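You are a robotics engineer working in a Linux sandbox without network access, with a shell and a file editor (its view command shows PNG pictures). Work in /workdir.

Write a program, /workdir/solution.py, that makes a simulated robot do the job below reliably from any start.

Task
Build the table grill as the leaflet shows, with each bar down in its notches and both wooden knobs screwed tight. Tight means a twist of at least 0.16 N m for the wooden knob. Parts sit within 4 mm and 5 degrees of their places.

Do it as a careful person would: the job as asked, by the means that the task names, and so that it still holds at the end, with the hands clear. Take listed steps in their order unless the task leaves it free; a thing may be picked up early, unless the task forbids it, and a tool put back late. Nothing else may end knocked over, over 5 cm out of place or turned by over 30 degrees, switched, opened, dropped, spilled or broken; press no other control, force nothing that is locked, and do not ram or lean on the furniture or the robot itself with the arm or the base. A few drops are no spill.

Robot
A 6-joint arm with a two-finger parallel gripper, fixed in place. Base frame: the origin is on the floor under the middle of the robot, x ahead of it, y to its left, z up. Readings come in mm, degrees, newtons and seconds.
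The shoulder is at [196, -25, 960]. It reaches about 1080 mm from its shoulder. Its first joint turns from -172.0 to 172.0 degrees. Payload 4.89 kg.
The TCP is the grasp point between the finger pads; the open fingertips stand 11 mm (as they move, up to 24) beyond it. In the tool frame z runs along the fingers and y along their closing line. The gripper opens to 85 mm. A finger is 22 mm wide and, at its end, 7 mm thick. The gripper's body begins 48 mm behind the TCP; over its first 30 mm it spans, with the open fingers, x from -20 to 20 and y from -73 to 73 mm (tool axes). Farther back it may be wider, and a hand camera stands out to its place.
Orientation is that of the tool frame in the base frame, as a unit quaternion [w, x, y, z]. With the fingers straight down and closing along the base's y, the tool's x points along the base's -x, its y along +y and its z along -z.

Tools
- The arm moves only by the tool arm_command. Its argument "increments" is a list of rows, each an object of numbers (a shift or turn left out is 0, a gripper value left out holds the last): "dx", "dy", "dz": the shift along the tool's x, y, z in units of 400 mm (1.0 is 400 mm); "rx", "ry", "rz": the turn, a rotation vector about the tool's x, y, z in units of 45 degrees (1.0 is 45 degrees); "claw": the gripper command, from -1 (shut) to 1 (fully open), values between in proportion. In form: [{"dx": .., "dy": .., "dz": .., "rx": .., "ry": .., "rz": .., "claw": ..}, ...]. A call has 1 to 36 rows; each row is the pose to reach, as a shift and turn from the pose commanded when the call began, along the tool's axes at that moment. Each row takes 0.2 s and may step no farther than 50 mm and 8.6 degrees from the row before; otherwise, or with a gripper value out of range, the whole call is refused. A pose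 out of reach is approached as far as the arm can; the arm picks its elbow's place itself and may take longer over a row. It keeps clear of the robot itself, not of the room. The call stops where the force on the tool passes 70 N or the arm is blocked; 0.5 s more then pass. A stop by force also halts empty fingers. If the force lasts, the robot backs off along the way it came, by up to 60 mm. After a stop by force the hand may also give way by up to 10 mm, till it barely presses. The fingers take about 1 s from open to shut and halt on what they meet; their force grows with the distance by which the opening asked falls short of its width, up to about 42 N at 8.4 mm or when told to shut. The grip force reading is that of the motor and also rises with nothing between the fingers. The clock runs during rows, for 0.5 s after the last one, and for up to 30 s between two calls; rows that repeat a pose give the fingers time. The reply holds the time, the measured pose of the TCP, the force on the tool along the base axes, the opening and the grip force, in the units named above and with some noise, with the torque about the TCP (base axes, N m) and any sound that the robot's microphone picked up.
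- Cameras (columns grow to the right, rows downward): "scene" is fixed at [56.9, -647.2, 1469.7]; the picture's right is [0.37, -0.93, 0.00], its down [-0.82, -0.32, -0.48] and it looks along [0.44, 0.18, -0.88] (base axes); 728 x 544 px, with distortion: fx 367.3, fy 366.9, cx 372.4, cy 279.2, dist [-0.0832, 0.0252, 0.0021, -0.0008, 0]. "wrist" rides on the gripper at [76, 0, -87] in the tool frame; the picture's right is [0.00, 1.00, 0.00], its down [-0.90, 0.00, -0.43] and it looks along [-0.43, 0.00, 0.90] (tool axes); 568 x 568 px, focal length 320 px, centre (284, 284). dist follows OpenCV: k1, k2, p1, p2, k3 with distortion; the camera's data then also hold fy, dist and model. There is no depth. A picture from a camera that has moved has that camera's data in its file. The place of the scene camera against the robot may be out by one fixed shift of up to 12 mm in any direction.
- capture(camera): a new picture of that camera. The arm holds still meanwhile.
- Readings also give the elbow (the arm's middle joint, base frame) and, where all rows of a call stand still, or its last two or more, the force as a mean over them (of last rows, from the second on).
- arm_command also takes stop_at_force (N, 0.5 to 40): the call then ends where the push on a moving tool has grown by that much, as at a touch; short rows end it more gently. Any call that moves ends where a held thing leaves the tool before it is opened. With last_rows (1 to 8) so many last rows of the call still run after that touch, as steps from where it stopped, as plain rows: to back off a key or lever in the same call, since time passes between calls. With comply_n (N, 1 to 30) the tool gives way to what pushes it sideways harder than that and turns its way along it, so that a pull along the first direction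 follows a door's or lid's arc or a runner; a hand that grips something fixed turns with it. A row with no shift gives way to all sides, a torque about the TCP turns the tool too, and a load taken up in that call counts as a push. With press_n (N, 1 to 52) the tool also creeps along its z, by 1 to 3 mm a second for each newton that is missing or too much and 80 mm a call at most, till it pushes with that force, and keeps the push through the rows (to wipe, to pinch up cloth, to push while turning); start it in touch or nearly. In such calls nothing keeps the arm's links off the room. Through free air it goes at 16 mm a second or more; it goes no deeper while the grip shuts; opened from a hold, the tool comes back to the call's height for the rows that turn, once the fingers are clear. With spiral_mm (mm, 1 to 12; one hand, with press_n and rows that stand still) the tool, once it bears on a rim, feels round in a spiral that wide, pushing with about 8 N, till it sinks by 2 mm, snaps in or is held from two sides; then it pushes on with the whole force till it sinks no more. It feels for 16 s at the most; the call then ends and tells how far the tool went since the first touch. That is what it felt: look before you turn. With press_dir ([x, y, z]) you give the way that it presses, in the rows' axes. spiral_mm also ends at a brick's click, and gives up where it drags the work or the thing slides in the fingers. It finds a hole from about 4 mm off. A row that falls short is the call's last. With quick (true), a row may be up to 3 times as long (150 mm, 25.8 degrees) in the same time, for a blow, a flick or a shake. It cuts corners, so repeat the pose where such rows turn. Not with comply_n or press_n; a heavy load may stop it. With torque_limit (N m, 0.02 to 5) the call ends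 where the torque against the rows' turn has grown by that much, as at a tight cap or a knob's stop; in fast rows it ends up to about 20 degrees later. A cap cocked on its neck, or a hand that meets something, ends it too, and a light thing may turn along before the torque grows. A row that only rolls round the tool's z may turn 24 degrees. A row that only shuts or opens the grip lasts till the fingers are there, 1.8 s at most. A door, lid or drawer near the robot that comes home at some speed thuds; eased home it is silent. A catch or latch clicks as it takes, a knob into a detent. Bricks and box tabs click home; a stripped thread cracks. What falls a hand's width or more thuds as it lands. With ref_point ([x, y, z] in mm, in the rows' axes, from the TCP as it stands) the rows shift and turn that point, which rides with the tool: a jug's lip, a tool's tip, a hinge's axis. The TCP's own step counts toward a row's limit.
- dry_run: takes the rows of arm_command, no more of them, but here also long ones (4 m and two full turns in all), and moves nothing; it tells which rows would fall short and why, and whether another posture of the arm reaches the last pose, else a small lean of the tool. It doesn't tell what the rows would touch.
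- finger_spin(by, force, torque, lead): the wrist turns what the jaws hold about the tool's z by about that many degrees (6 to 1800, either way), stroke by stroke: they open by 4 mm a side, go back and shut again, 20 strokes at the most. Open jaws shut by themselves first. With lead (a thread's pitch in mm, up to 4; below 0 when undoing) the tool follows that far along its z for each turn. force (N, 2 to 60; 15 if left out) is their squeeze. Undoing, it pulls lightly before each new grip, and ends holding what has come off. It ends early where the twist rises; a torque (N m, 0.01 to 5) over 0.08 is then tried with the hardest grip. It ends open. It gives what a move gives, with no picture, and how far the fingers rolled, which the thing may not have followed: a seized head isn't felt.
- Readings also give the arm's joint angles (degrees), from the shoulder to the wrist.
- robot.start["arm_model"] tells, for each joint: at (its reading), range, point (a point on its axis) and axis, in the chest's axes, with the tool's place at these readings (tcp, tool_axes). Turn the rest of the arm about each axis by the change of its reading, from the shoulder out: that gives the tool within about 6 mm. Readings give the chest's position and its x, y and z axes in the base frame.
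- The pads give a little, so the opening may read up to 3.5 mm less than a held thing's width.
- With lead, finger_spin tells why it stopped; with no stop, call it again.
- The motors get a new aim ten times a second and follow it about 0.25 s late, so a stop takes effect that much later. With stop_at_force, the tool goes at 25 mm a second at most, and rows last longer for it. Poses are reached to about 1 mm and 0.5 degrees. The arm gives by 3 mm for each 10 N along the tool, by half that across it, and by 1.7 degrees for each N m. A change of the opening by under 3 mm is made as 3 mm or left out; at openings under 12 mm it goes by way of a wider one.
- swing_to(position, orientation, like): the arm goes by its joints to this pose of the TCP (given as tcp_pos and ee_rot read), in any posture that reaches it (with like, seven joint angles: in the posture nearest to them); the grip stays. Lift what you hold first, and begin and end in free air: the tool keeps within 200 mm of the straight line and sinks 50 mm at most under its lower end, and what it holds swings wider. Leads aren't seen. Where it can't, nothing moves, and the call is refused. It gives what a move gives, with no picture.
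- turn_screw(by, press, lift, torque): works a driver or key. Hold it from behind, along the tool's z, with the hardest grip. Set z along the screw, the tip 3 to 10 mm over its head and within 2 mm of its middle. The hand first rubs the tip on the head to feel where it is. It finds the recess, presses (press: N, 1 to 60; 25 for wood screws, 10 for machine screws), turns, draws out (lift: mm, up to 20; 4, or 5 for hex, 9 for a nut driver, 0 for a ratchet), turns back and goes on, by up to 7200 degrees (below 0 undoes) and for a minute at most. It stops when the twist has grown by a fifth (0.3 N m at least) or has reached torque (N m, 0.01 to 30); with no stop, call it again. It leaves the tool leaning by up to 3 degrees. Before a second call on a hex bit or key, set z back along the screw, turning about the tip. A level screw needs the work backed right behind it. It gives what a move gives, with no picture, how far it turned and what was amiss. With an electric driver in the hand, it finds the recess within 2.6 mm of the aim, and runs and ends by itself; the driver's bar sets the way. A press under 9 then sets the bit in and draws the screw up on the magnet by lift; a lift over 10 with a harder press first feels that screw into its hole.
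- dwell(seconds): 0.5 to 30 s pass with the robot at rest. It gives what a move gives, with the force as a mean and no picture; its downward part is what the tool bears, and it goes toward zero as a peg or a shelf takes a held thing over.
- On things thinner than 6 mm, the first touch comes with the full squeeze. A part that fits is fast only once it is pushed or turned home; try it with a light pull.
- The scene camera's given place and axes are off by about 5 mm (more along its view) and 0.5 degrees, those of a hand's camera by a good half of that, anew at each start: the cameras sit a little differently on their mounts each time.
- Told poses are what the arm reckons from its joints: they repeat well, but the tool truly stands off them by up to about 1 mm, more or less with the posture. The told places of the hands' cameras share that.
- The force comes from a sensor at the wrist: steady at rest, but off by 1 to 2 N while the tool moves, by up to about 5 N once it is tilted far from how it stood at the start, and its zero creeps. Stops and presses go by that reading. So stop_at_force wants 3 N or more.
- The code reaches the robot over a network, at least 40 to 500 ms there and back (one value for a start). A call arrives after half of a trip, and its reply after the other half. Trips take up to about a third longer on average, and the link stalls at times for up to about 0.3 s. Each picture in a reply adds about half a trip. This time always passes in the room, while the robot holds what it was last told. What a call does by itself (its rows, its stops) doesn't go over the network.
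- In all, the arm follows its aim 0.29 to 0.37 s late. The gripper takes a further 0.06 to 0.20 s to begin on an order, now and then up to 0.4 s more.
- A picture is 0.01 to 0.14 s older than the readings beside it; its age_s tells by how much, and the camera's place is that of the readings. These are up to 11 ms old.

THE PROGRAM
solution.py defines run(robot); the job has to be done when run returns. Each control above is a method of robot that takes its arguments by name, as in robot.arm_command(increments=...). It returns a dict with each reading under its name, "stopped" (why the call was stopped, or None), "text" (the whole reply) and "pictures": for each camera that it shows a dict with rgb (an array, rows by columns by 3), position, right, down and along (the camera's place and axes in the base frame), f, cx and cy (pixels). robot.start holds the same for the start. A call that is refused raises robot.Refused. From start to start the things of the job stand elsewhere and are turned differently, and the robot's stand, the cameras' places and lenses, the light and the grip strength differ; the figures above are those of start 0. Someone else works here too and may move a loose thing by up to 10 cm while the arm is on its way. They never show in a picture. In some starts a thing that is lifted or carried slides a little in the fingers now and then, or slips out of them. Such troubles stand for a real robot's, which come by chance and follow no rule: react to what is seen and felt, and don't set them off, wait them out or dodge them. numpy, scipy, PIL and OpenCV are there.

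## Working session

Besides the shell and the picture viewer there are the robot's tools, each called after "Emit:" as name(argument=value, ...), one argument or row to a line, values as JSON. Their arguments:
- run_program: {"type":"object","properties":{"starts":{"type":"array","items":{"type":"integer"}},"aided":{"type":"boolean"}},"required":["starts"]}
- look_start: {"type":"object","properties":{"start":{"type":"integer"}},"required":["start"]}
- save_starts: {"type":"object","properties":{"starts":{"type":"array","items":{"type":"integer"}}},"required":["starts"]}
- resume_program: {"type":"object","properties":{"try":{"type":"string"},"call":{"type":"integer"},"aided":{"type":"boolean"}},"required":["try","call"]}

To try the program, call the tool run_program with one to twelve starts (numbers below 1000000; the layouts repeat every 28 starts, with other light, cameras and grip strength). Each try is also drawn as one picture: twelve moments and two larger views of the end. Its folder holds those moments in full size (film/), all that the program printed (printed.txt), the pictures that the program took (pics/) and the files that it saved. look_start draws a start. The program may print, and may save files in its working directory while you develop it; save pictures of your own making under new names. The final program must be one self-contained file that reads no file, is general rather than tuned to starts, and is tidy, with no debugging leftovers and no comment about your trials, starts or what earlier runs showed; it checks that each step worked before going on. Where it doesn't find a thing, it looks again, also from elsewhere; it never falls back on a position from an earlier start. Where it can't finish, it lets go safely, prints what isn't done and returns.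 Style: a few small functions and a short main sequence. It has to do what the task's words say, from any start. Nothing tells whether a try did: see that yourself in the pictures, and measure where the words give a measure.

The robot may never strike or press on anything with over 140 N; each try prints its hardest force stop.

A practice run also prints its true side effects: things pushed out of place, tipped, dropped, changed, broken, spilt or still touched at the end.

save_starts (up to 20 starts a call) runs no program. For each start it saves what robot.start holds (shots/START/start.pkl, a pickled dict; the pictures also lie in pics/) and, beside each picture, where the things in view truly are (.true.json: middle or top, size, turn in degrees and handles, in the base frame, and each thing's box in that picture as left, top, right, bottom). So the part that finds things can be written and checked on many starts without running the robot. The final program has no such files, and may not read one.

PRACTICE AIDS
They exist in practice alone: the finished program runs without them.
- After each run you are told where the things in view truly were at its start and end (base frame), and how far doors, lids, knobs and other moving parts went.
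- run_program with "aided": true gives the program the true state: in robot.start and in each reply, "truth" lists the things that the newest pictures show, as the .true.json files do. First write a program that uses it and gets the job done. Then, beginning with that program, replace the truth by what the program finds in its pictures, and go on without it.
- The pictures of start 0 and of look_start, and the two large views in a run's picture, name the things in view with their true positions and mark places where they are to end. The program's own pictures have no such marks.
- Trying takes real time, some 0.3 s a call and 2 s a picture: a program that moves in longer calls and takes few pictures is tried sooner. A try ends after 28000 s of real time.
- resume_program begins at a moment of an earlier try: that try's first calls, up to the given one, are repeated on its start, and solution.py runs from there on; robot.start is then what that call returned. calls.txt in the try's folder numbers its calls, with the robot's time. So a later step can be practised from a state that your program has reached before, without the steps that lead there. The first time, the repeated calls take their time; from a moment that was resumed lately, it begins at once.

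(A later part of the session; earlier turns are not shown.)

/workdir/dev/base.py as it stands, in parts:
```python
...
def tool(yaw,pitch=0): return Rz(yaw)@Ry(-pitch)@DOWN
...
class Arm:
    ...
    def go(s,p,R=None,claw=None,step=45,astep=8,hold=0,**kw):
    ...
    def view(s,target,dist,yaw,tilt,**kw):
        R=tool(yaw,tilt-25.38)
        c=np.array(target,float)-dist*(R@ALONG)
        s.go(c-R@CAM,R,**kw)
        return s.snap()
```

Emit:
run_program(
  starts=[4],
  aided=true,
)

```text
start 4: the program crashed; ended at 6 s after 3 calls; force stops 0; side effects: none; picture: runs/004_start4/film.png
truly, at the start (base frame, mm): grill firebox middle [771.0, 219.0, 793.0], turned 76.0 degrees; ash pan middle [607.0, 540.0, 759.0], turned -89.0 degrees; coal grate middle [823.0, 543.0, 760.0], turned -165.0 degrees; notched comb middle [546.0, 277.0, 781.0], turned -105.0 degrees; notched comb middle [583.0, 267.0, 781.0], turned -105.0 degrees; grill bar middle [792.0, -33.0, 791.0], turned -85.0 degrees; grill bar middle [795.0, -70.0, 791.0], turned -85.0 degrees; grill bar middle [798.0, -108.0, 791.0], turned -85.0 degrees; grill bar middle [801.0, -146.0, 791.0], turned -85.0 degrees; grill bar middle [805.0, -184.0, 791.0], turned -85.0 degrees; grill bar middle [808.0, -222.0, 791.0], turned -85.0 degrees; drip cup middle [594.0, -140.0, 765.0], turned 176.0 degrees; fat gutter middle [524.0, -59.0, 759.0], turned 84.0 degrees; wooden knob middle [604.0, -38.0, 766.0], turned -138.0 degrees; wooden knob middle [599.0, -213.0, 766.0], turned 131.0 degrees; bar rack middle [800.0, -127.0, 775.0], turned -85.0 degrees
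truly, at the end (base frame, mm): grill firebox middle [771.0, 219.0, 793.0], turned 76.0 degrees; ash pan middle [607.0, 540.0, 759.0], turned -89.0 degrees; coal grate middle [823.0, 543.0, 760.0], turned -165.0 degrees; notched comb middle [546.0, 277.0, 781.0], turned -105.0 degrees; notched comb middle [583.0, 267.0, 781.0], turned -105.0 degrees; grill bar middle [792.0, -33.0, 791.0], turned -85.0 degrees; grill bar middle [795.0, -70.0, 791.0], turned -85.0 degrees; grill bar middle [798.0, -108.0, 791.0], turned -85.0 degrees; grill bar middle [801.0, -146.0, 791.0], turned -85.0 degrees; grill bar middle [805.0, -184.0, 791.0], turned -85.0 degrees; grill bar middle [808.0, -222.0, 791.0], turned -85.0 degrees; drip cup middle [594.0, -140.0, 765.0], turned 176.0 degrees; fat gutter middle [524.0, -59.0, 759.0], turned 84.0 degrees; wooden knob middle [604.0, -38.0, 766.0], turned -138.0 degrees; wooden knob middle [599.0, -213.0, 766.0], turned 131.0 degrees; leaflet middle [1067.0, 134.0, 883.0], turned -90.0 degrees
go [ 600  200 1100] -> [ 600.   199.4 1100.2] rot err 0.0 None [0.0, 0.3, -0.1] 85.1 2.9
time: 2.9
tcp_pos: [600.0, 199.4, 1100.2]
ee_rot: [0.0, 0.0, 1.0, 0.0]
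wrist_force: [0.0, 0.3, -0.1]
moment: [-0.03, 0.01, 0.0]
opening: 85.1
gripper_force: 0.1
joint angles: [6.8, 9.4, 0.0, 86.0, 95.4, 90.0, 6.8]
elbow: [128.0, 15.2, 1379.0]
joints allow a turn about the tool's z of: [160.0, -180.0]
chest position: [0.0, 0.0, 959.9]
chest axes: [[1.0, 0.0, 0.0], [0.0, 1.0, 0.0], [0.0, 0.0, 1.0]] dict_keys(['stopped', 'text', 'time', 'tcp_pos', 'ee_rot', 'wrist_force', 'moment', 'opening', 'gripper_force', 'joint angles', 'elbow', "joints allow a turn about the tool's z of", 'chest position', 'chest axes', 'truth', 'pictures']) dict_keys([])
go [ 777.3  200.  1089.6] -> [ 777.3  200.8 1089.7] rot err 0.21 None [-0.1, 1.0, 0.1] 85.1 5.4
Traceback (most recent call last):
  File "solution.py", line 54, in run
    a.view([800,200,780],420,0,10)
    ~~~~~~^^^^^^^^^^^^^^^^^^^^^^^^
  File "solution.py", line 49, in view
    return s.snap()
           ~~~~~~^^
  File "solution.py", line 44, in snap
    rep=s.take(s.r.capture(camera=cam)); return rep['pictures'][cam]
  File "solution.py", line 15, in take
    s.rep=rep; s.p=np.array(rep['tcp_pos'],float); s.R=quat_R(rep['ee_rot']); return rep
                            ~~~^^^^^^^^^^^
KeyError: 'tcp_pos'
```

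```bash
cd /workdir; sed -i "s/rep=s.take(s.r.capture(camera=cam)); return rep\['pictures'\]\[cam\]/rep=s.r.capture(camera=cam); s.cap=rep; return rep['pictures'][cam]/" dev/base.py
cat > dev/ex1.py <<'E'
def run(robot):
    a=Arm(robot)
    a.go([600,200,1100],tool(0))
    a.view([780,200,780],400,0,10)
    print(a.cap['text'],a.cap.keys())
    a.view([1067,134,883],400,0,60)
    for y in (210,134,50):
      for z,x in ((945,1090),(860,1055)):
        a.view([x,y,z],200,0,60)
    print(a.rep['text'])
E
cat dev/base.py dev/ex1.py > solution.py
```

```text
(no output)
```

Emit:
run_program(
  starts=[4],
  aided=true,
)

```text
start 4: the program ran to its end; ended at 20 s after 17 calls; force stops 0; side effects: none; picture: runs/005_start4/film.png
truly, at the start (base frame, mm): grill firebox middle [771.0, 219.0, 793.0], turned 76.0 degrees; ash pan middle [607.0, 540.0, 759.0], turned -89.0 degrees; coal grate middle [823.0, 543.0, 760.0], turned -165.0 degrees; notched comb middle [546.0, 277.0, 781.0], turned -105.0 degrees; notched comb middle [583.0, 267.0, 781.0], turned -105.0 degrees; grill bar middle [792.0, -33.0, 791.0], turned -85.0 degrees; grill bar middle [795.0, -70.0, 791.0], turned -85.0 degrees; grill bar middle [798.0, -108.0, 791.0], turned -85.0 degrees; grill bar middle [801.0, -146.0, 791.0], turned -85.0 degrees; grill bar middle [805.0, -184.0, 791.0], turned -85.0 degrees; grill bar middle [808.0, -222.0, 791.0], turned -85.0 degrees; drip cup middle [594.0, -140.0, 765.0], turned 176.0 degrees; fat gutter middle [524.0, -59.0, 759.0], turned 84.0 degrees; wooden knob middle [604.0, -38.0, 766.0], turned -138.0 degrees; wooden knob middle [599.0, -213.0, 766.0], turned 131.0 degrees; bar rack middle [800.0, -127.0, 775.0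], turned -85.0 degrees
truly, at the end (base frame, mm): grill firebox middle [771.0, 219.0, 793.0], turned 76.0 degrees; ash pan middle [607.0, 540.0, 759.0], turned -89.0 degrees; coal grate middle [823.0, 543.0, 760.0], turned -165.0 degrees; notched comb middle [546.0, 277.0, 781.0], turned -105.0 degrees; notched comb middle [583.0, 267.0, 781.0], turned -105.0 degrees; grill bar middle [792.0, -33.0, 791.0], turned -85.0 degrees; grill bar middle [795.0, -70.0, 791.0], turned -85.0 degrees; grill bar middle [798.0, -108.0, 791.0], turned -85.0 degrees; grill bar middle [801.0, -146.0, 791.0], turned -85.0 degrees; grill bar middle [805.0, -184.0, 791.0], turned -85.0 degrees; grill bar middle [808.0, -222.0, 791.0], turned -85.0 degrees; drip cup middle [594.0, -140.0, 765.0], turned 176.0 degrees; fat gutter middle [524.0, -59.0, 759.0], turned 84.0 degrees; wooden knob middle [604.0, -38.0, 766.0], turned -138.0 degrees; wooden knob middle [599.0, -213.0, 766.0], turned 131.0 degrees; leaflet middle [1067.0, 134.0, 883.0], turned -90.0 degrees
go [ 600  200 1100] -> [ 600.   199.4 1100.2] rot err 0.0 None [0.0, 0.3, -0.1] 85.1 2.9
go [ 760.8  200.  1069.9] -> [ 760.9  200.9 1070. ] rot err 0.15 None [0.0, 0.7, 0.0] 85.1 5.3
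taken dict_keys(['stopped', 'text', 'taken', 'truth', 'pictures'])
go [ 832.6  134.  1054.6] -> [ 832.   134.1 1054.6] rot err 0.13 None [0.0, -0.5, -2.1] 85.1 7.8
go [1028.8  210.  1016.6] -> [1028.5  209.4 1016.2] rot err 0.36 None [-0.6, -0.8, -2.0] 85.1 9.8
go [993.8 210.  931.6] -> [994.8 210.3 932.1] rot err 0.47 None [0.0, -1.2, -2.5] 85.1 11.4
go [1028.8  134.  1016.6] -> [1028.3  134.1 1016.5] rot err 0.24 None [-0.8, -0.8, -2.3] 85.1 13.0
go [993.8 134.  931.6] -> [994.5 134.3 931.8] rot err 0.27 None [0.0, -0.9, -2.1] 85.1 14.6
go [1028.8   50.  1016.6] -> [1028.6   49.2 1015.6] rot err 0.41 None [-0.6, -0.9, -2.0] 85.1 17.0
go [993.8  50.  931.6] -> [993.8  50.3 932.2] rot err 0.27 None [-0.2, -0.6, -1.6] 85.1 19.5
time: 19.5
tcp_pos: [993.8, 50.3, 932.2]
ee_rot: [0.297, -0.002, 0.955, -0.001]
wrist_force: [-0.2, -0.6, -1.6]
moment: [0.1, -0.19, 0.04]
opening: 85.1
gripper_force: 0.0
joint angles: [-6.0, 52.9, 0.0, 58.3, 145.5, 86.6, -5.2]
elbow: [398.0, -29.0, 1217.1]
joints allow a turn about the tool's z of: [180.0, -170.0]
chest position: [0.0, 0.0, 959.9]
chest axes: [[1.0, 0.0, 0.0], [0.0, 1.0, 0.0], [0.0, 0.0, 1.0]]
```

```bash
cd /workdir; ls -R runs/005_start4 | head -60; cat runs/005_start4/calls.txt | cut -c1-200; cat > dev/tile.py <<'E'
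import sys,cv2,numpy as np
out,cols,scale=sys.argv[1],int(sys.argv[2]),float(sys.argv[3])
ims=[]
for f in sys.argv[4:]:
    im=cv2.imread(f); im=cv2.resize(im,None,fx=scale,fy=scale,interpolation=cv2.INTER_CUBIC if scale>1 else cv2.INTER_AREA)
    cv2.putText(im,f.split('/')[-1][:-4],(4,16),0,0.5,(0,255,255),1); ims.append(im)
h=max(i.shape[0] for i in ims);w=max(i.shape[1] for i in ims)
ims=[np.pad(i,((0,h-i.shape[0]),(0,w-i.shape[1]),(0,0))) for i in ims]
while len(ims)%cols: ims.append(np.zeros_like(ims[0]))
cv2.imwrite(out,np.vstack([np.hstack(ims[i:i+cols]) for i in range(0,len(ims),cols)]))
E
python3 dev/tile.py dev/t.png 3 1.1 runs/005_start4/pics/*wrist.png
```

```text
runs/005_start4:
calls.txt
film
film.png
pics
printed.txt
solution.py

runs/005_start4/film:
00_0s.png
01_0s.png
02_5s.png
03_5s.png
04_5s.png
05_11s.png
06_11s.png
07_17s.png
08_17s.png
09_17s.png
10_20s.png
11_20s.png

runs/005_start4/pics:
000_scene.json
000_scene.png
000_wrist.json
000_wrist.png
004_wrist.json
004_wrist.png
006_wrist.json
006_wrist.png
008_wrist.json
008_wrist.png
011_wrist.json
011_wrist.png
013_wrist.json
013_wrist.png
015_wrist.json
015_wrist.png
018_wrist.json
018_wrist.png
020_wrist.json
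020_wrist.png
1 2.9 s arm_command
2 5.3 s arm_command
3 5.5 s capture
4 7.8 s arm_command
5 7.9 s capture
6 9.8 s arm_command
7 9.9 s capture
8 11.4 s arm_command
9 11.5 s capture
10 13.0 s arm_command
11 13.1 s capture
12 14.6 s arm_command
13 14.7 s capture
14 17.0 s arm_command
15 17.2 s capture
16 19.5 s arm_command
17 19.6 s capture
```

View /workdir/dev/t.png

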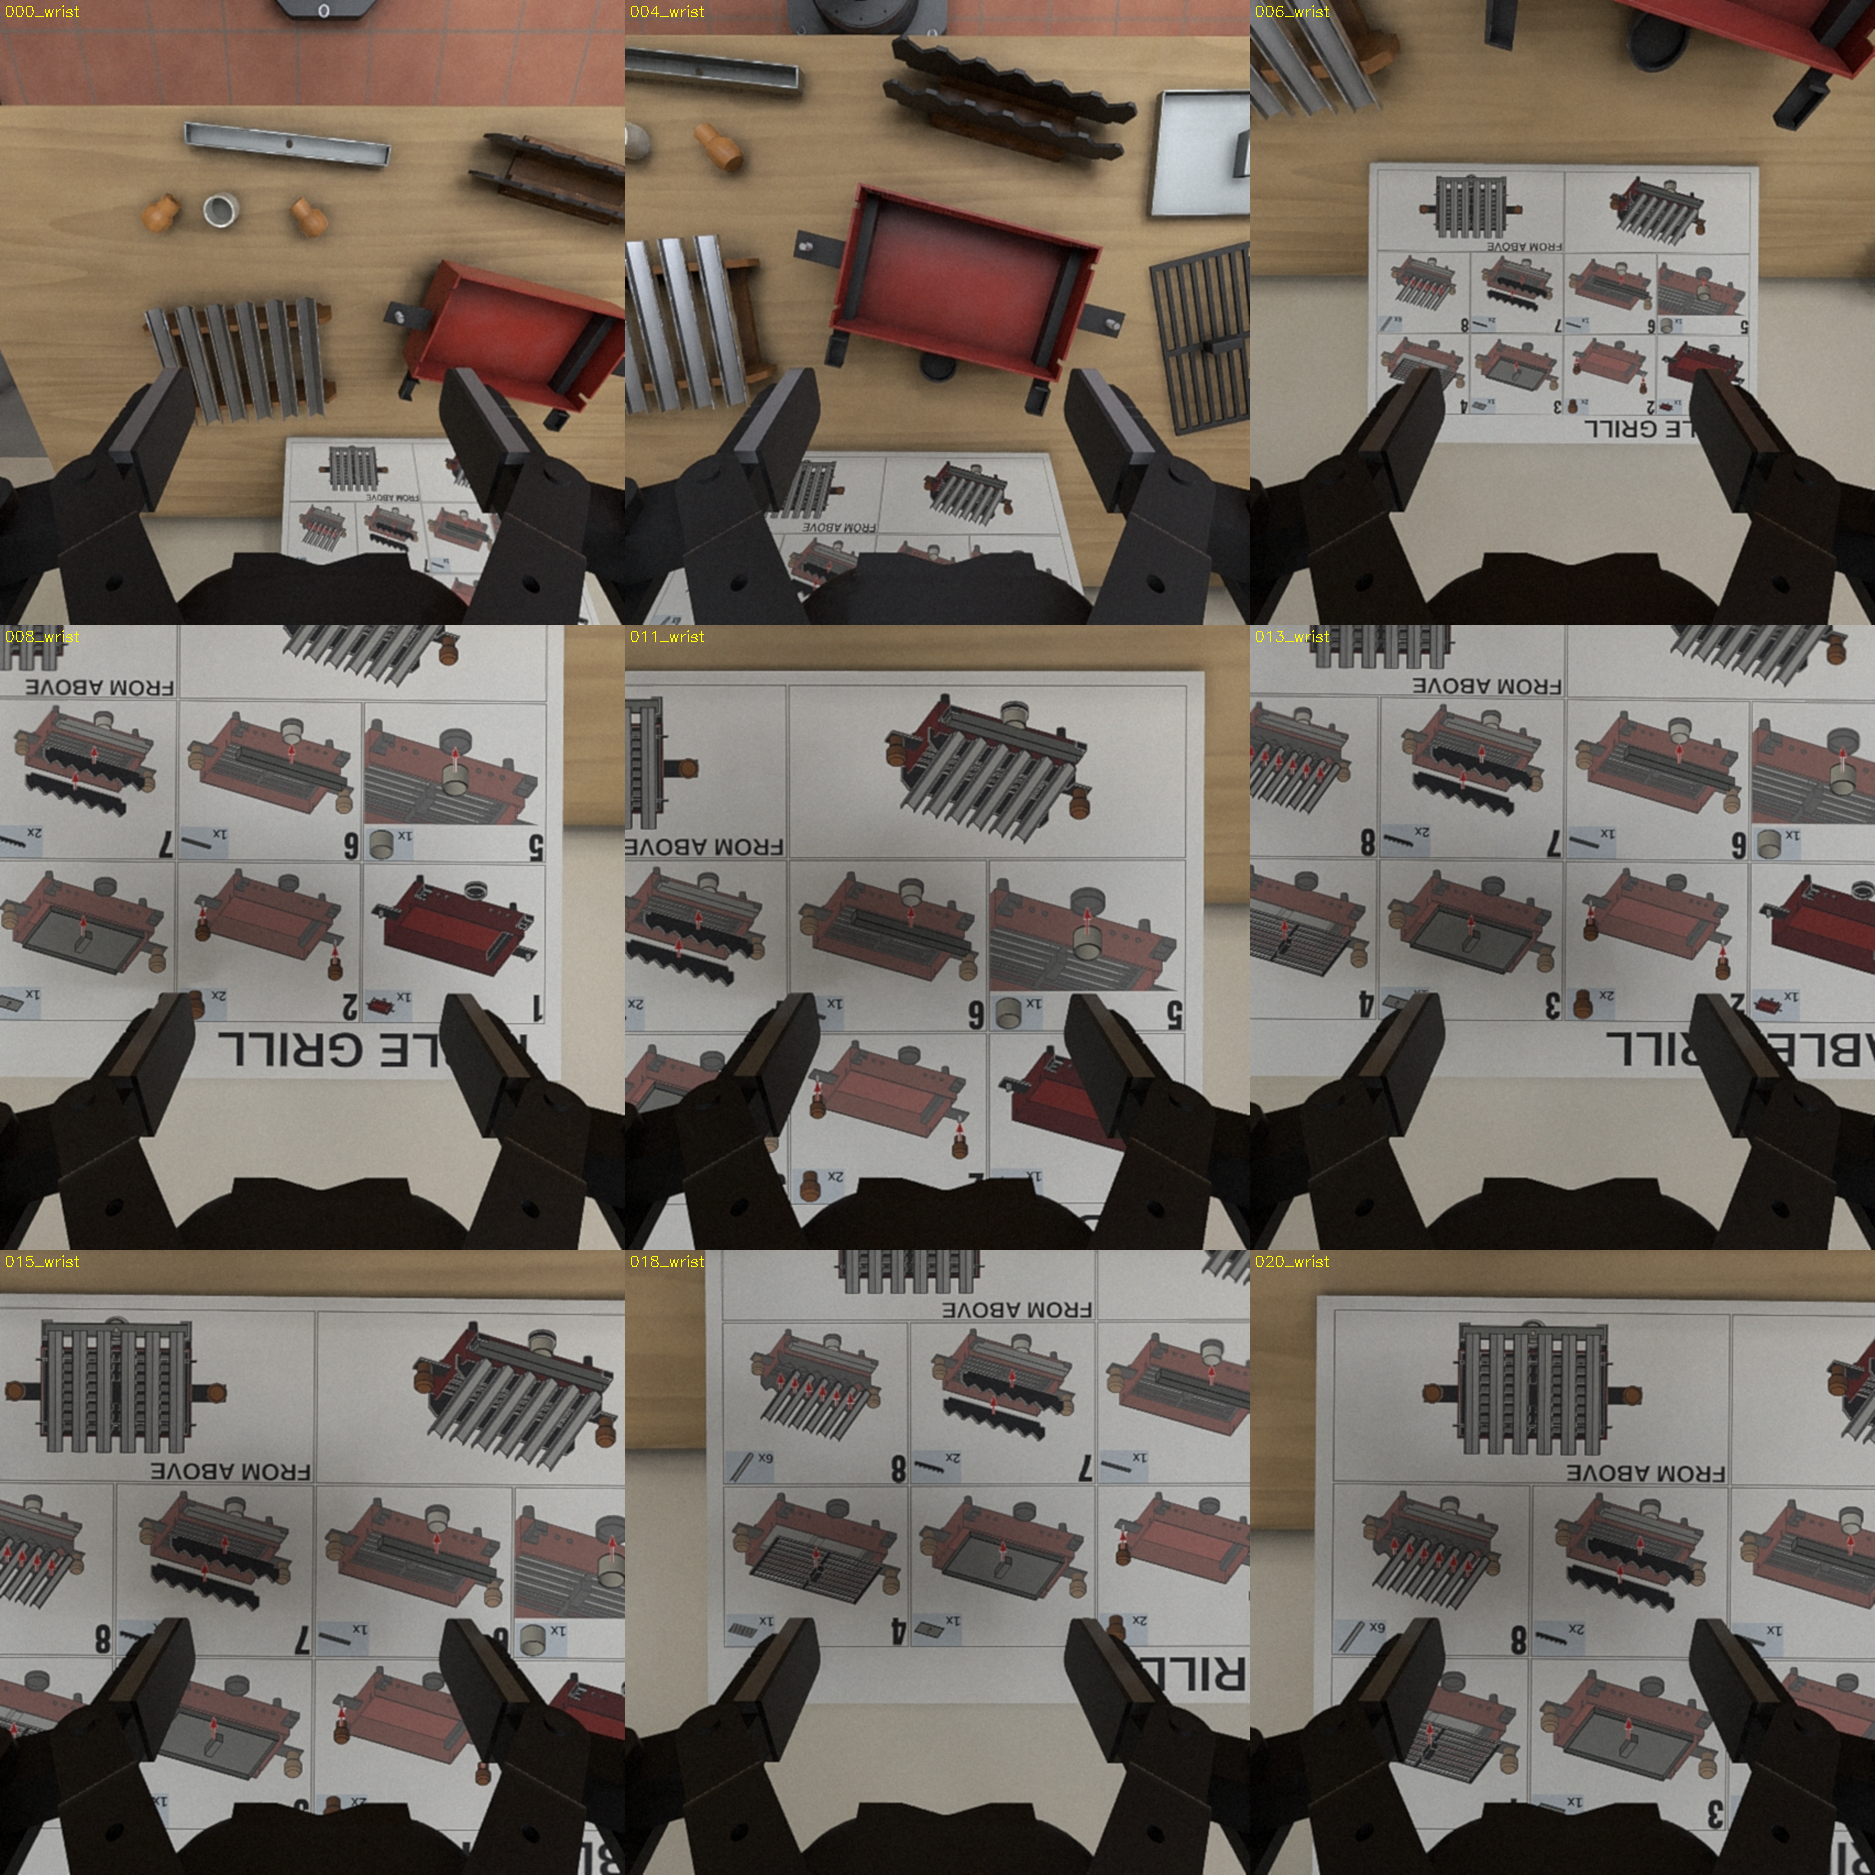

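```bash
cd /workdir; cat > dev/ex1.py <<'E'
def run(robot):
    a=Arm(robot)
    a.go([600,200,1100],tool(0))
    a.view([908,142,800],330,0,0)
    print(json.dumps(a.cap['truth']))
    a.view([908,142,800],300,0,45)
    a.view([908,242,820],200,0,20)
    a.view([908,42,820],200,0,20)
    a.view([830,142,790],190,0,50)
    a.view([830,242,800],190,0,50)
    a.go(a.p+[0,0,80])
    a.view([908,262,810],200,-90,55)
    a.view([908,142,790],300,-90,35)
    a.view([740,154,790],250,-90,15)
    a.view([724,469,760],220,-90,35)
    a.view([936,462,760],220,-90,35)
    a.go(a.p+[0,0,80])
    a.view([936,462,760],250,0,0)
    a.view([724,469,760],250,0,0)
    a.view([724,469,760],220,0,55)
    a.go(a.p+[0,0,80])
    a.view([723,153,785],230,0,60)
    a.go(a.p+[0,0,80])
    a.view([945,-180,790],280,0,0)
    a.view([860,-180,790],220,0,60)
    a.go(a.p+[0,0,80])
    a.view([693,-169,760],220,0,0)
    a.view([693,-169,760],220,0,50)
    a.view([772,-235,766],160,0,50)
    a.view([772,-235,766],160,0,20)
    a.view([775,-80,766],170,0,40)
    a.view([699,-13,766],160,0,40)
    a.go(a.p+[0,0,80])
    a.view([945,-180,790],260,90,55)
    a.go(a.p+[0,0,100])
E
cat dev/base.py dev/ex1.py > solution.py
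```

```text
(no output)
```

Emit:
run_program(
  starts=[7],
  aided=true,
)

```text
start 7: the program ran to its end; ended at 80 s after 56 calls; force stops 0; side effects: none; picture: runs/006_start7/film.png
truly, at the start (base frame, mm): grill firebox middle [908.0, 142.0, 793.0], turned -90.0 degrees; ash pan middle [724.0, 469.0, 759.0], turned -89.0 degrees; coal grate middle [936.0, 462.0, 760.0], turned -90.0 degrees; notched comb middle [723.0, 153.0, 781.0], turned -90.0 degrees; notched comb middle [761.0, 154.0, 781.0], turned -90.0 degrees; grill bar middle [945.0, -85.0, 791.0], turned -90.0 degrees; grill bar middle [945.0, -123.0, 791.0], turned -90.0 degrees; grill bar middle [945.0, -161.0, 791.0], turned -90.0 degrees; grill bar middle [945.0, -199.0, 791.0], turned -90.0 degrees; grill bar middle [945.0, -237.0, 791.0], turned -90.0 degrees; grill bar middle [945.0, -275.0, 791.0], turned -90.0 degrees; drip cup middle [775.0, -80.0, 765.0], turned -85.0 degrees; fat gutter middle [693.0, -169.0, 759.0], turned -90.0 degrees; wooden knob middle [772.0, -235.0, 766.0], turned -2.0 degrees; wooden knob middle [699.0, -13.0, 766.0], turned -67.0 degrees
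truly, at the end (base frame, mm): grill firebox middle [908.0, 142.0, 793.0], turned -90.0 degrees; ash pan middle [724.0, 469.0, 759.0], turned -89.0 degrees; coal grate middle [936.0, 462.0, 760.0], turned -90.0 degrees; notched comb middle [723.0, 153.0, 781.0], turned -90.0 degrees; notched comb middle [761.0, 154.0, 781.0], turned -90.0 degrees; grill bar middle [945.0, -85.0, 791.0], turned -90.0 degrees; grill bar middle [945.0, -123.0, 791.0], turned -90.0 degrees; grill bar middle [945.0, -161.0, 791.0], turned -90.0 degrees; grill bar middle [945.0, -199.0, 791.0], turned -90.0 degrees; grill bar middle [945.0, -237.0, 791.0], turned -90.0 degrees; grill bar middle [945.0, -275.0, 791.0], turned -90.0 degrees; drip cup middle [775.0, -80.0, 765.0], turned -85.0 degrees; fat gutter middle [693.0, -169.0, 759.0], turned -90.0 degrees; wooden knob middle [772.0, -235.0, 766.0], turned -2.0 degrees; wooden knob middle [699.0, -13.0, 766.0], turned -67.0 degrees; bar rack middle [945.0, -180.0, 775.0], turned -90.0 degrees
142.  864.7] -> [789.2 143.  865.7] rot err 0.23 None [0.7, -0.5, 0.4] 85.3 15.7
go [789.8 242.  874.7] -> [789.8 242.  874.1] rot err 0.27 None [0.1, -0.6, 0.7] 85.3 17.7
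go [789.8 242.  954.1] -> [789.7 241.6 954.6] rot err 0.11 None [0.3, 0.1, 0.2] 85.3 19.5
go [908.  316.8 886.7] -> [891.9 306.3 893.9] rot err 11.67 None [-0.3, 0.7, 0.2] 85.3 22.7
go [908.  224.6 962.7] -> [907.9 225.  963.4] rot err 0.39 None [-0.2, 0.7, -0.2] 85.3 24.9
go [740.  159.6 932.2] -> [740.  158.7 933.1] rot err 0.18 None [0.0, 0.6, 0.2] 85.3 27.4
go [724.  505.7 867.1] -> [723.  505.  866.8] rot err 0.25 None [-0.6, 0.8, -0.4] 85.3 31.4
go [936.  498.7 867.1] -> [792.6 502.7 866.7] rot err 0.3 None [0.1, 0.0, 0.4] 85.3 34.2
go [792.6 502.7 946.7] -> [790.5 501.9 886. ] rot err 0.42 None [0.5, 0.1, 0.0] 85.3 35.8
go [967.4 462.  898.8] -> [795.9 498.7 886.1] rot err 91.28 None [-0.4, 0.9, 0.1] 85.3 37.0
go [755.4 469.  898.8] -> [769.1 479.4 893.7] rot err 33.96 None [0.4, 0.7, 0.2] 85.3 40.3
go [652.9 469.  848.1] -> [652.4 469.1 847.8] rot err 0.23 None [0.5, 0.0, 1.0] 85.3 43.3
go [652.4 469.1 927.8] -> [652.7 469.  927.6] rot err 0.11 None [-0.6, -0.5, 0.6] 85.3 45.1
go [635.8 153.  871.6] -> [635.9 153.2 872.4] rot err 0.18 None [0.2, -0.4, 0.9] 85.3 47.7
go [635.9 153.2 952.4] -> [636.  153.6 952. ] rot err 0.25 None [-0.3, 0.3, 1.0] 85.3 49.6
go [ 976.4 -180.   958.8] -> [ 894.9 -100.   958.2] rot err 14.94 None [0.0, 0.3, 0.3] 85.3 52.6
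go [ 781.4 -180.   871.6] -> [ 780.5 -179.4  872.1] rot err 0.21 None [0.6, 0.2, 1.0] 85.3 55.4
go [ 780.5 -179.4  952.1] -> [ 781.2 -179.8  951.8] rot err 0.14 None [-0.5, -0.6, 0.5] 85.3 57.3
go [ 724.4 -169.   868.8] -> [ 723.8 -168.7  868.9] rot err 0.23 None [0.2, -0.6, 0.1] 85.3 60.0
go [ 629.8 -169.   854. ] -> [ 629.9 -169.2  853.8] rot err 0.38 None [0.4, -0.8, 0.5] 85.3 62.8
go [ 754.8 -235.   821.4] -> [ 754.9 -234.7  820.9] rot err 0.43 None [-0.3, 0.3, 0.7] 85.3 65.2
go [ 784.8 -235.   822.6] -> [ 784.8 -235.8  822.5] rot err 0.41 None [0.0, 0.3, 0.5] 85.3 67.4
go [761.2 -80.  831.2] -> [761.4 -80.5 830.8] rot err 0.26 None [0.1, -0.2, 0.4] 85.3 70.5
go [691.7 -13.  823.6] -> [692.2 -12.3 823.8] rot err 0.35 None [0.3, -0.1, 0.1] 85.3 72.7
go [692.2 -12.3 903.8] -> [692.2 -12.3 904.1] rot err 0.11 None [0.4, -0.1, 0.8] 85.3 74.6
go [ 945.  -283.9  901.1] -> [ 911.  -246.2  901.2] rot err 12.06 None [-0.3, -0.1, 0.1] 85.3 78.0
go [ 911.  -246.2 1001.2] -> [ 909.6 -245.3  913.2] rot err 0.3 None [0.2, -0.6, 0.3] 85.3 79.6
```

```bash
cd /workdir; head -12 runs/006_start7/printed.txt | cut -c1-700; ls runs/006_start7/pics/*wrist.png | wc -l; f=($(ls runs/006_start7/pics/*wrist.png)); python3 dev/tile.py dev/t.png 3 1.15 ${f[@]:1:9};  python3 dev/tile.py dev/t2.png 4 0.9 ${f[@]:10:1} ${f[@]:14:11}; python3 - <<'E'
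import pickle,numpy as np
for s in (1,7,16,26):
    m=pickle.load(open(f'/workdir/shots/{s}/start.pkl','rb'))['arm_model']; print(m)
E
```

```text
go [ 600  200 1100] -> [ 599.7  200.7 1099.5] rot err 0.28 None [-0.1, -0.2, 0.7] 85.3 3.1
go [ 939.4  142.  1018.8] -> [ 822.3  162.4 1047.2] rot err 9.06 None [0.3, 0.0, -0.3] 85.3 5.5
[{"name": "grill firebox", "centre": [908.0, 142.0, 793.0], "size": [344.0, 189.0, 86.0], "yaw": -90.0, "tilt": 0, "foot_top_z": [750.0, 836.0]}, {"name": "ash pan", "centre": [724.0, 469.0, 759.0], "size": [200.0, 129.0, 19.0], "yaw": -89.0, "tilt": 0, "foot_top_z": [750.0, 769.0]}, {"name": "coal grate", "centre": [936.0, 462.0, 760.0], "size": [226.0, 130.0, 21.0], "yaw": -90.0, "tilt": 0, "foot_top_z": [750.0, 771.0]}, {"name": "notched comb", "centre": [723.0, 153.0, 781.0], "size": [252.0, 4.0, 51.0], "yaw": -90.0, "tilt": 0, "foot_top_z": [756.0, 807.0]}, {"name": "notched comb", "centre": [761.0, 154.0, 781.0], "size": [252.0, 4.0, 51.0], "yaw": -90.0, "tilt": 0, "foot_top_z": [756.0
go [796.7 142.  955.7] -> [796.4 142.2 955.9] rot err 0.2 None [0.9, -0.4, 1.2] 85.3 8.1
go [907.1 242.  914.2] -> [905.4 241.5 914.2] rot err 0.45 None [-0.4, -0.3, -0.2] 85.3 10.8
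go [907.1  42.  914.2] -> [908.9  41.3 913.9] rot err 0.24 None [0.0, 0.7, -0.8] 85.3 13.2
go [789.8 142.  864.7] -> [789.2 143.  865.7] rot err 0.23 None [0.7, -0.5, 0.4] 85.3 15.7
go [789.8 242.  874.7] -> [789.8 242.  874.1] rot err 0.27 None [0.1, -0.6, 0.7] 85.3 17.7
go [789.8 242.  954.1] -> [789.7 241.6 954.6] rot err 0.11 None [0.3, 0.1, 0.2] 85.3 19.5
go [908.  316.8 886.7] -> [891.9 306.3 893.9] rot err 11.67 None [-0.3, 0.7, 0.2] 85.3 22.7
go [908.  224.6 962.7] -> [907.9 225.  963.4] rot err 0.39 None [-0.2, 0.7, -0.2] 85.3 24.9
go [740.  159.6 932.2] -> [740.  158.7 933.1] rot err 0.18 None [0.0, 0.6, 0.2] 85.3 27.4
25
{'at': [8.52, -14.6, 0.0, 116.05, 101.5, 90.01, 8.54], 'range': [[-170.0, 170.0], [-95.0, 112.0], [0.0, 0.0], [2.0, 164.0], [-66.0, 273.0], [-170.0, 170.0], [-175.0, 175.0]], 'point': [[60.0, 0.0, 0.0], [39.5, 136.5, 0.0], [39.5, 136.5, 0.0], [-47.0, -9.0, 411.3], [332.9, 48.0, 333.4], [314.1, 173.6, 333.4], [413.1, 188.4, 233.5]], 'axis': [[0.0, 0.0, 1.0], [-0.1482, 0.989, 0.0], [0.0, 0.0, 0.0], [-0.1482, 0.989, 0.0], [0.1482, -0.989, 0.0], [-0.989, -0.1482, -0.0008], [0.0008, 0.0, -1.0]], 'slides': [False, False, False, False, False, False, False], 'tcp': [413.2, 188.4, 91.5], 'tool_axes': [[-1.0, 0.0002, -0.0008], [0.0002, 1.0, 0.0], [0.0008, 0.0, -1.0]]}
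{'at': [-48.14, 1.15, 0.0, 98.0, 99.16, 90.0, -48.09], 'range': [[-170.0, 170.0], [-95.0, 112.0], [0.0, 0.0], [2.0, 164.0], [-66.0, 273.0], [-170.0, 170.0], [-175.0, 175.0]], 'point': [[60.0, 0.0, 0.0], [162.8, 92.1, 0.0], [162.8, 92.1, 0.0], [70.9, -1.7, 424.9], [329.2, -289.9, 362.5], [423.8, -205.2, 362.5], [490.5, -279.7, 262.5]], 'axis': [[0.0, 0.0, 1.0], [0.7448, 0.6673, 0.0], [0.0, 0.0, 0.0], [0.7448, 0.6673, 0.0], [-0.7448, -0.6673, 0.0], [-0.6673, 0.7448, -0.0001], [0.0001, -0.0001, -1.0]], 'slides': [False, False, False, False, False, False, False], 'tcp': [490.5, -279.7, 120.5], 'tool_axes': [[-1.0, 0.0009, -0.0001], [0.0009, 1.0, -0.0001], [0.0001, -0.0001, -1.0]]}
{'at': [4.97, -8.81, 0.0, 101.37, 92.56, 89.96, 4.99], 'range': [[-170.0, 170.0], [-95.0, 112.0], [0.0, 0.0], [2.0, 164.0], [-66.0, 273.0], [-170.0, 170.0], [-175.0, 175.0]], 'point': [[60.0, 0.0, 0.0], [48.0, 137.5, 0.0], [48.0, 137.5, 0.0], [-5.5, 1.3, 420.0], [384.7, 35.3, 402.5], [373.7, 161.8, 402.5], [473.3, 170.5, 302.5]], 'axis': [[0.0, 0.0, 1.0], [-0.0866, 0.9962, 0.0], [0.0, 0.0, 0.0], [-0.0866, 0.9962, 0.0], [0.0866, -0.9962, 0.0], [-0.9962, -0.0866, -0.0002], [0.0001, 0.0007, -1.0]], 'slides': [False, False, False, False, False, False, False], 'tcp': [473.3, 170.6, 160.5], 'tool_axes': [[-1.0, 0.0004, -0.0001], [0.0004, 1.0, 0.0007], [0.0001, 0.0007, -1.0]]}
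{'at': [-29.44, 7.58, 0.0, 87.51, 95.12, 90.01, -29.45], 'range': [[-170.0, 170.0], [-95.0, 112.0], [0.0, 0.0], [2.0, 164.0], [-66.0, 273.0], [-170.0, 170.0], [-175.0, 175.0]], 'point': [[60.0, 0.0, 0.0], [127.8, 120.2, 0.0], [127.8, 120.2, 0.0], [112.3, -21.5, 421.3], [452.3, -213.4, 386.5], [514.7, -102.8, 386.5], [601.8, -152.0, 286.5]], 'axis': [[0.0, 0.0, 1.0], [0.4915, 0.8709, 0.0], [0.0, 0.0, 0.0], [0.4915, 0.8709, 0.0], [-0.4915, -0.8709, 0.0], [-0.8709, 0.4915, -0.0004], [0.0002, -0.0004, -1.0]], 'slides': [False, False, False, False, False, False, False], 'tcp': [601.9, -152.0, 144.5], 'tool_axes': [[-1.0, -0.0002, -0.0002], [-0.0002, 1.0, -0.0004], [0.0002, -0.0004, -1.0]]}
```

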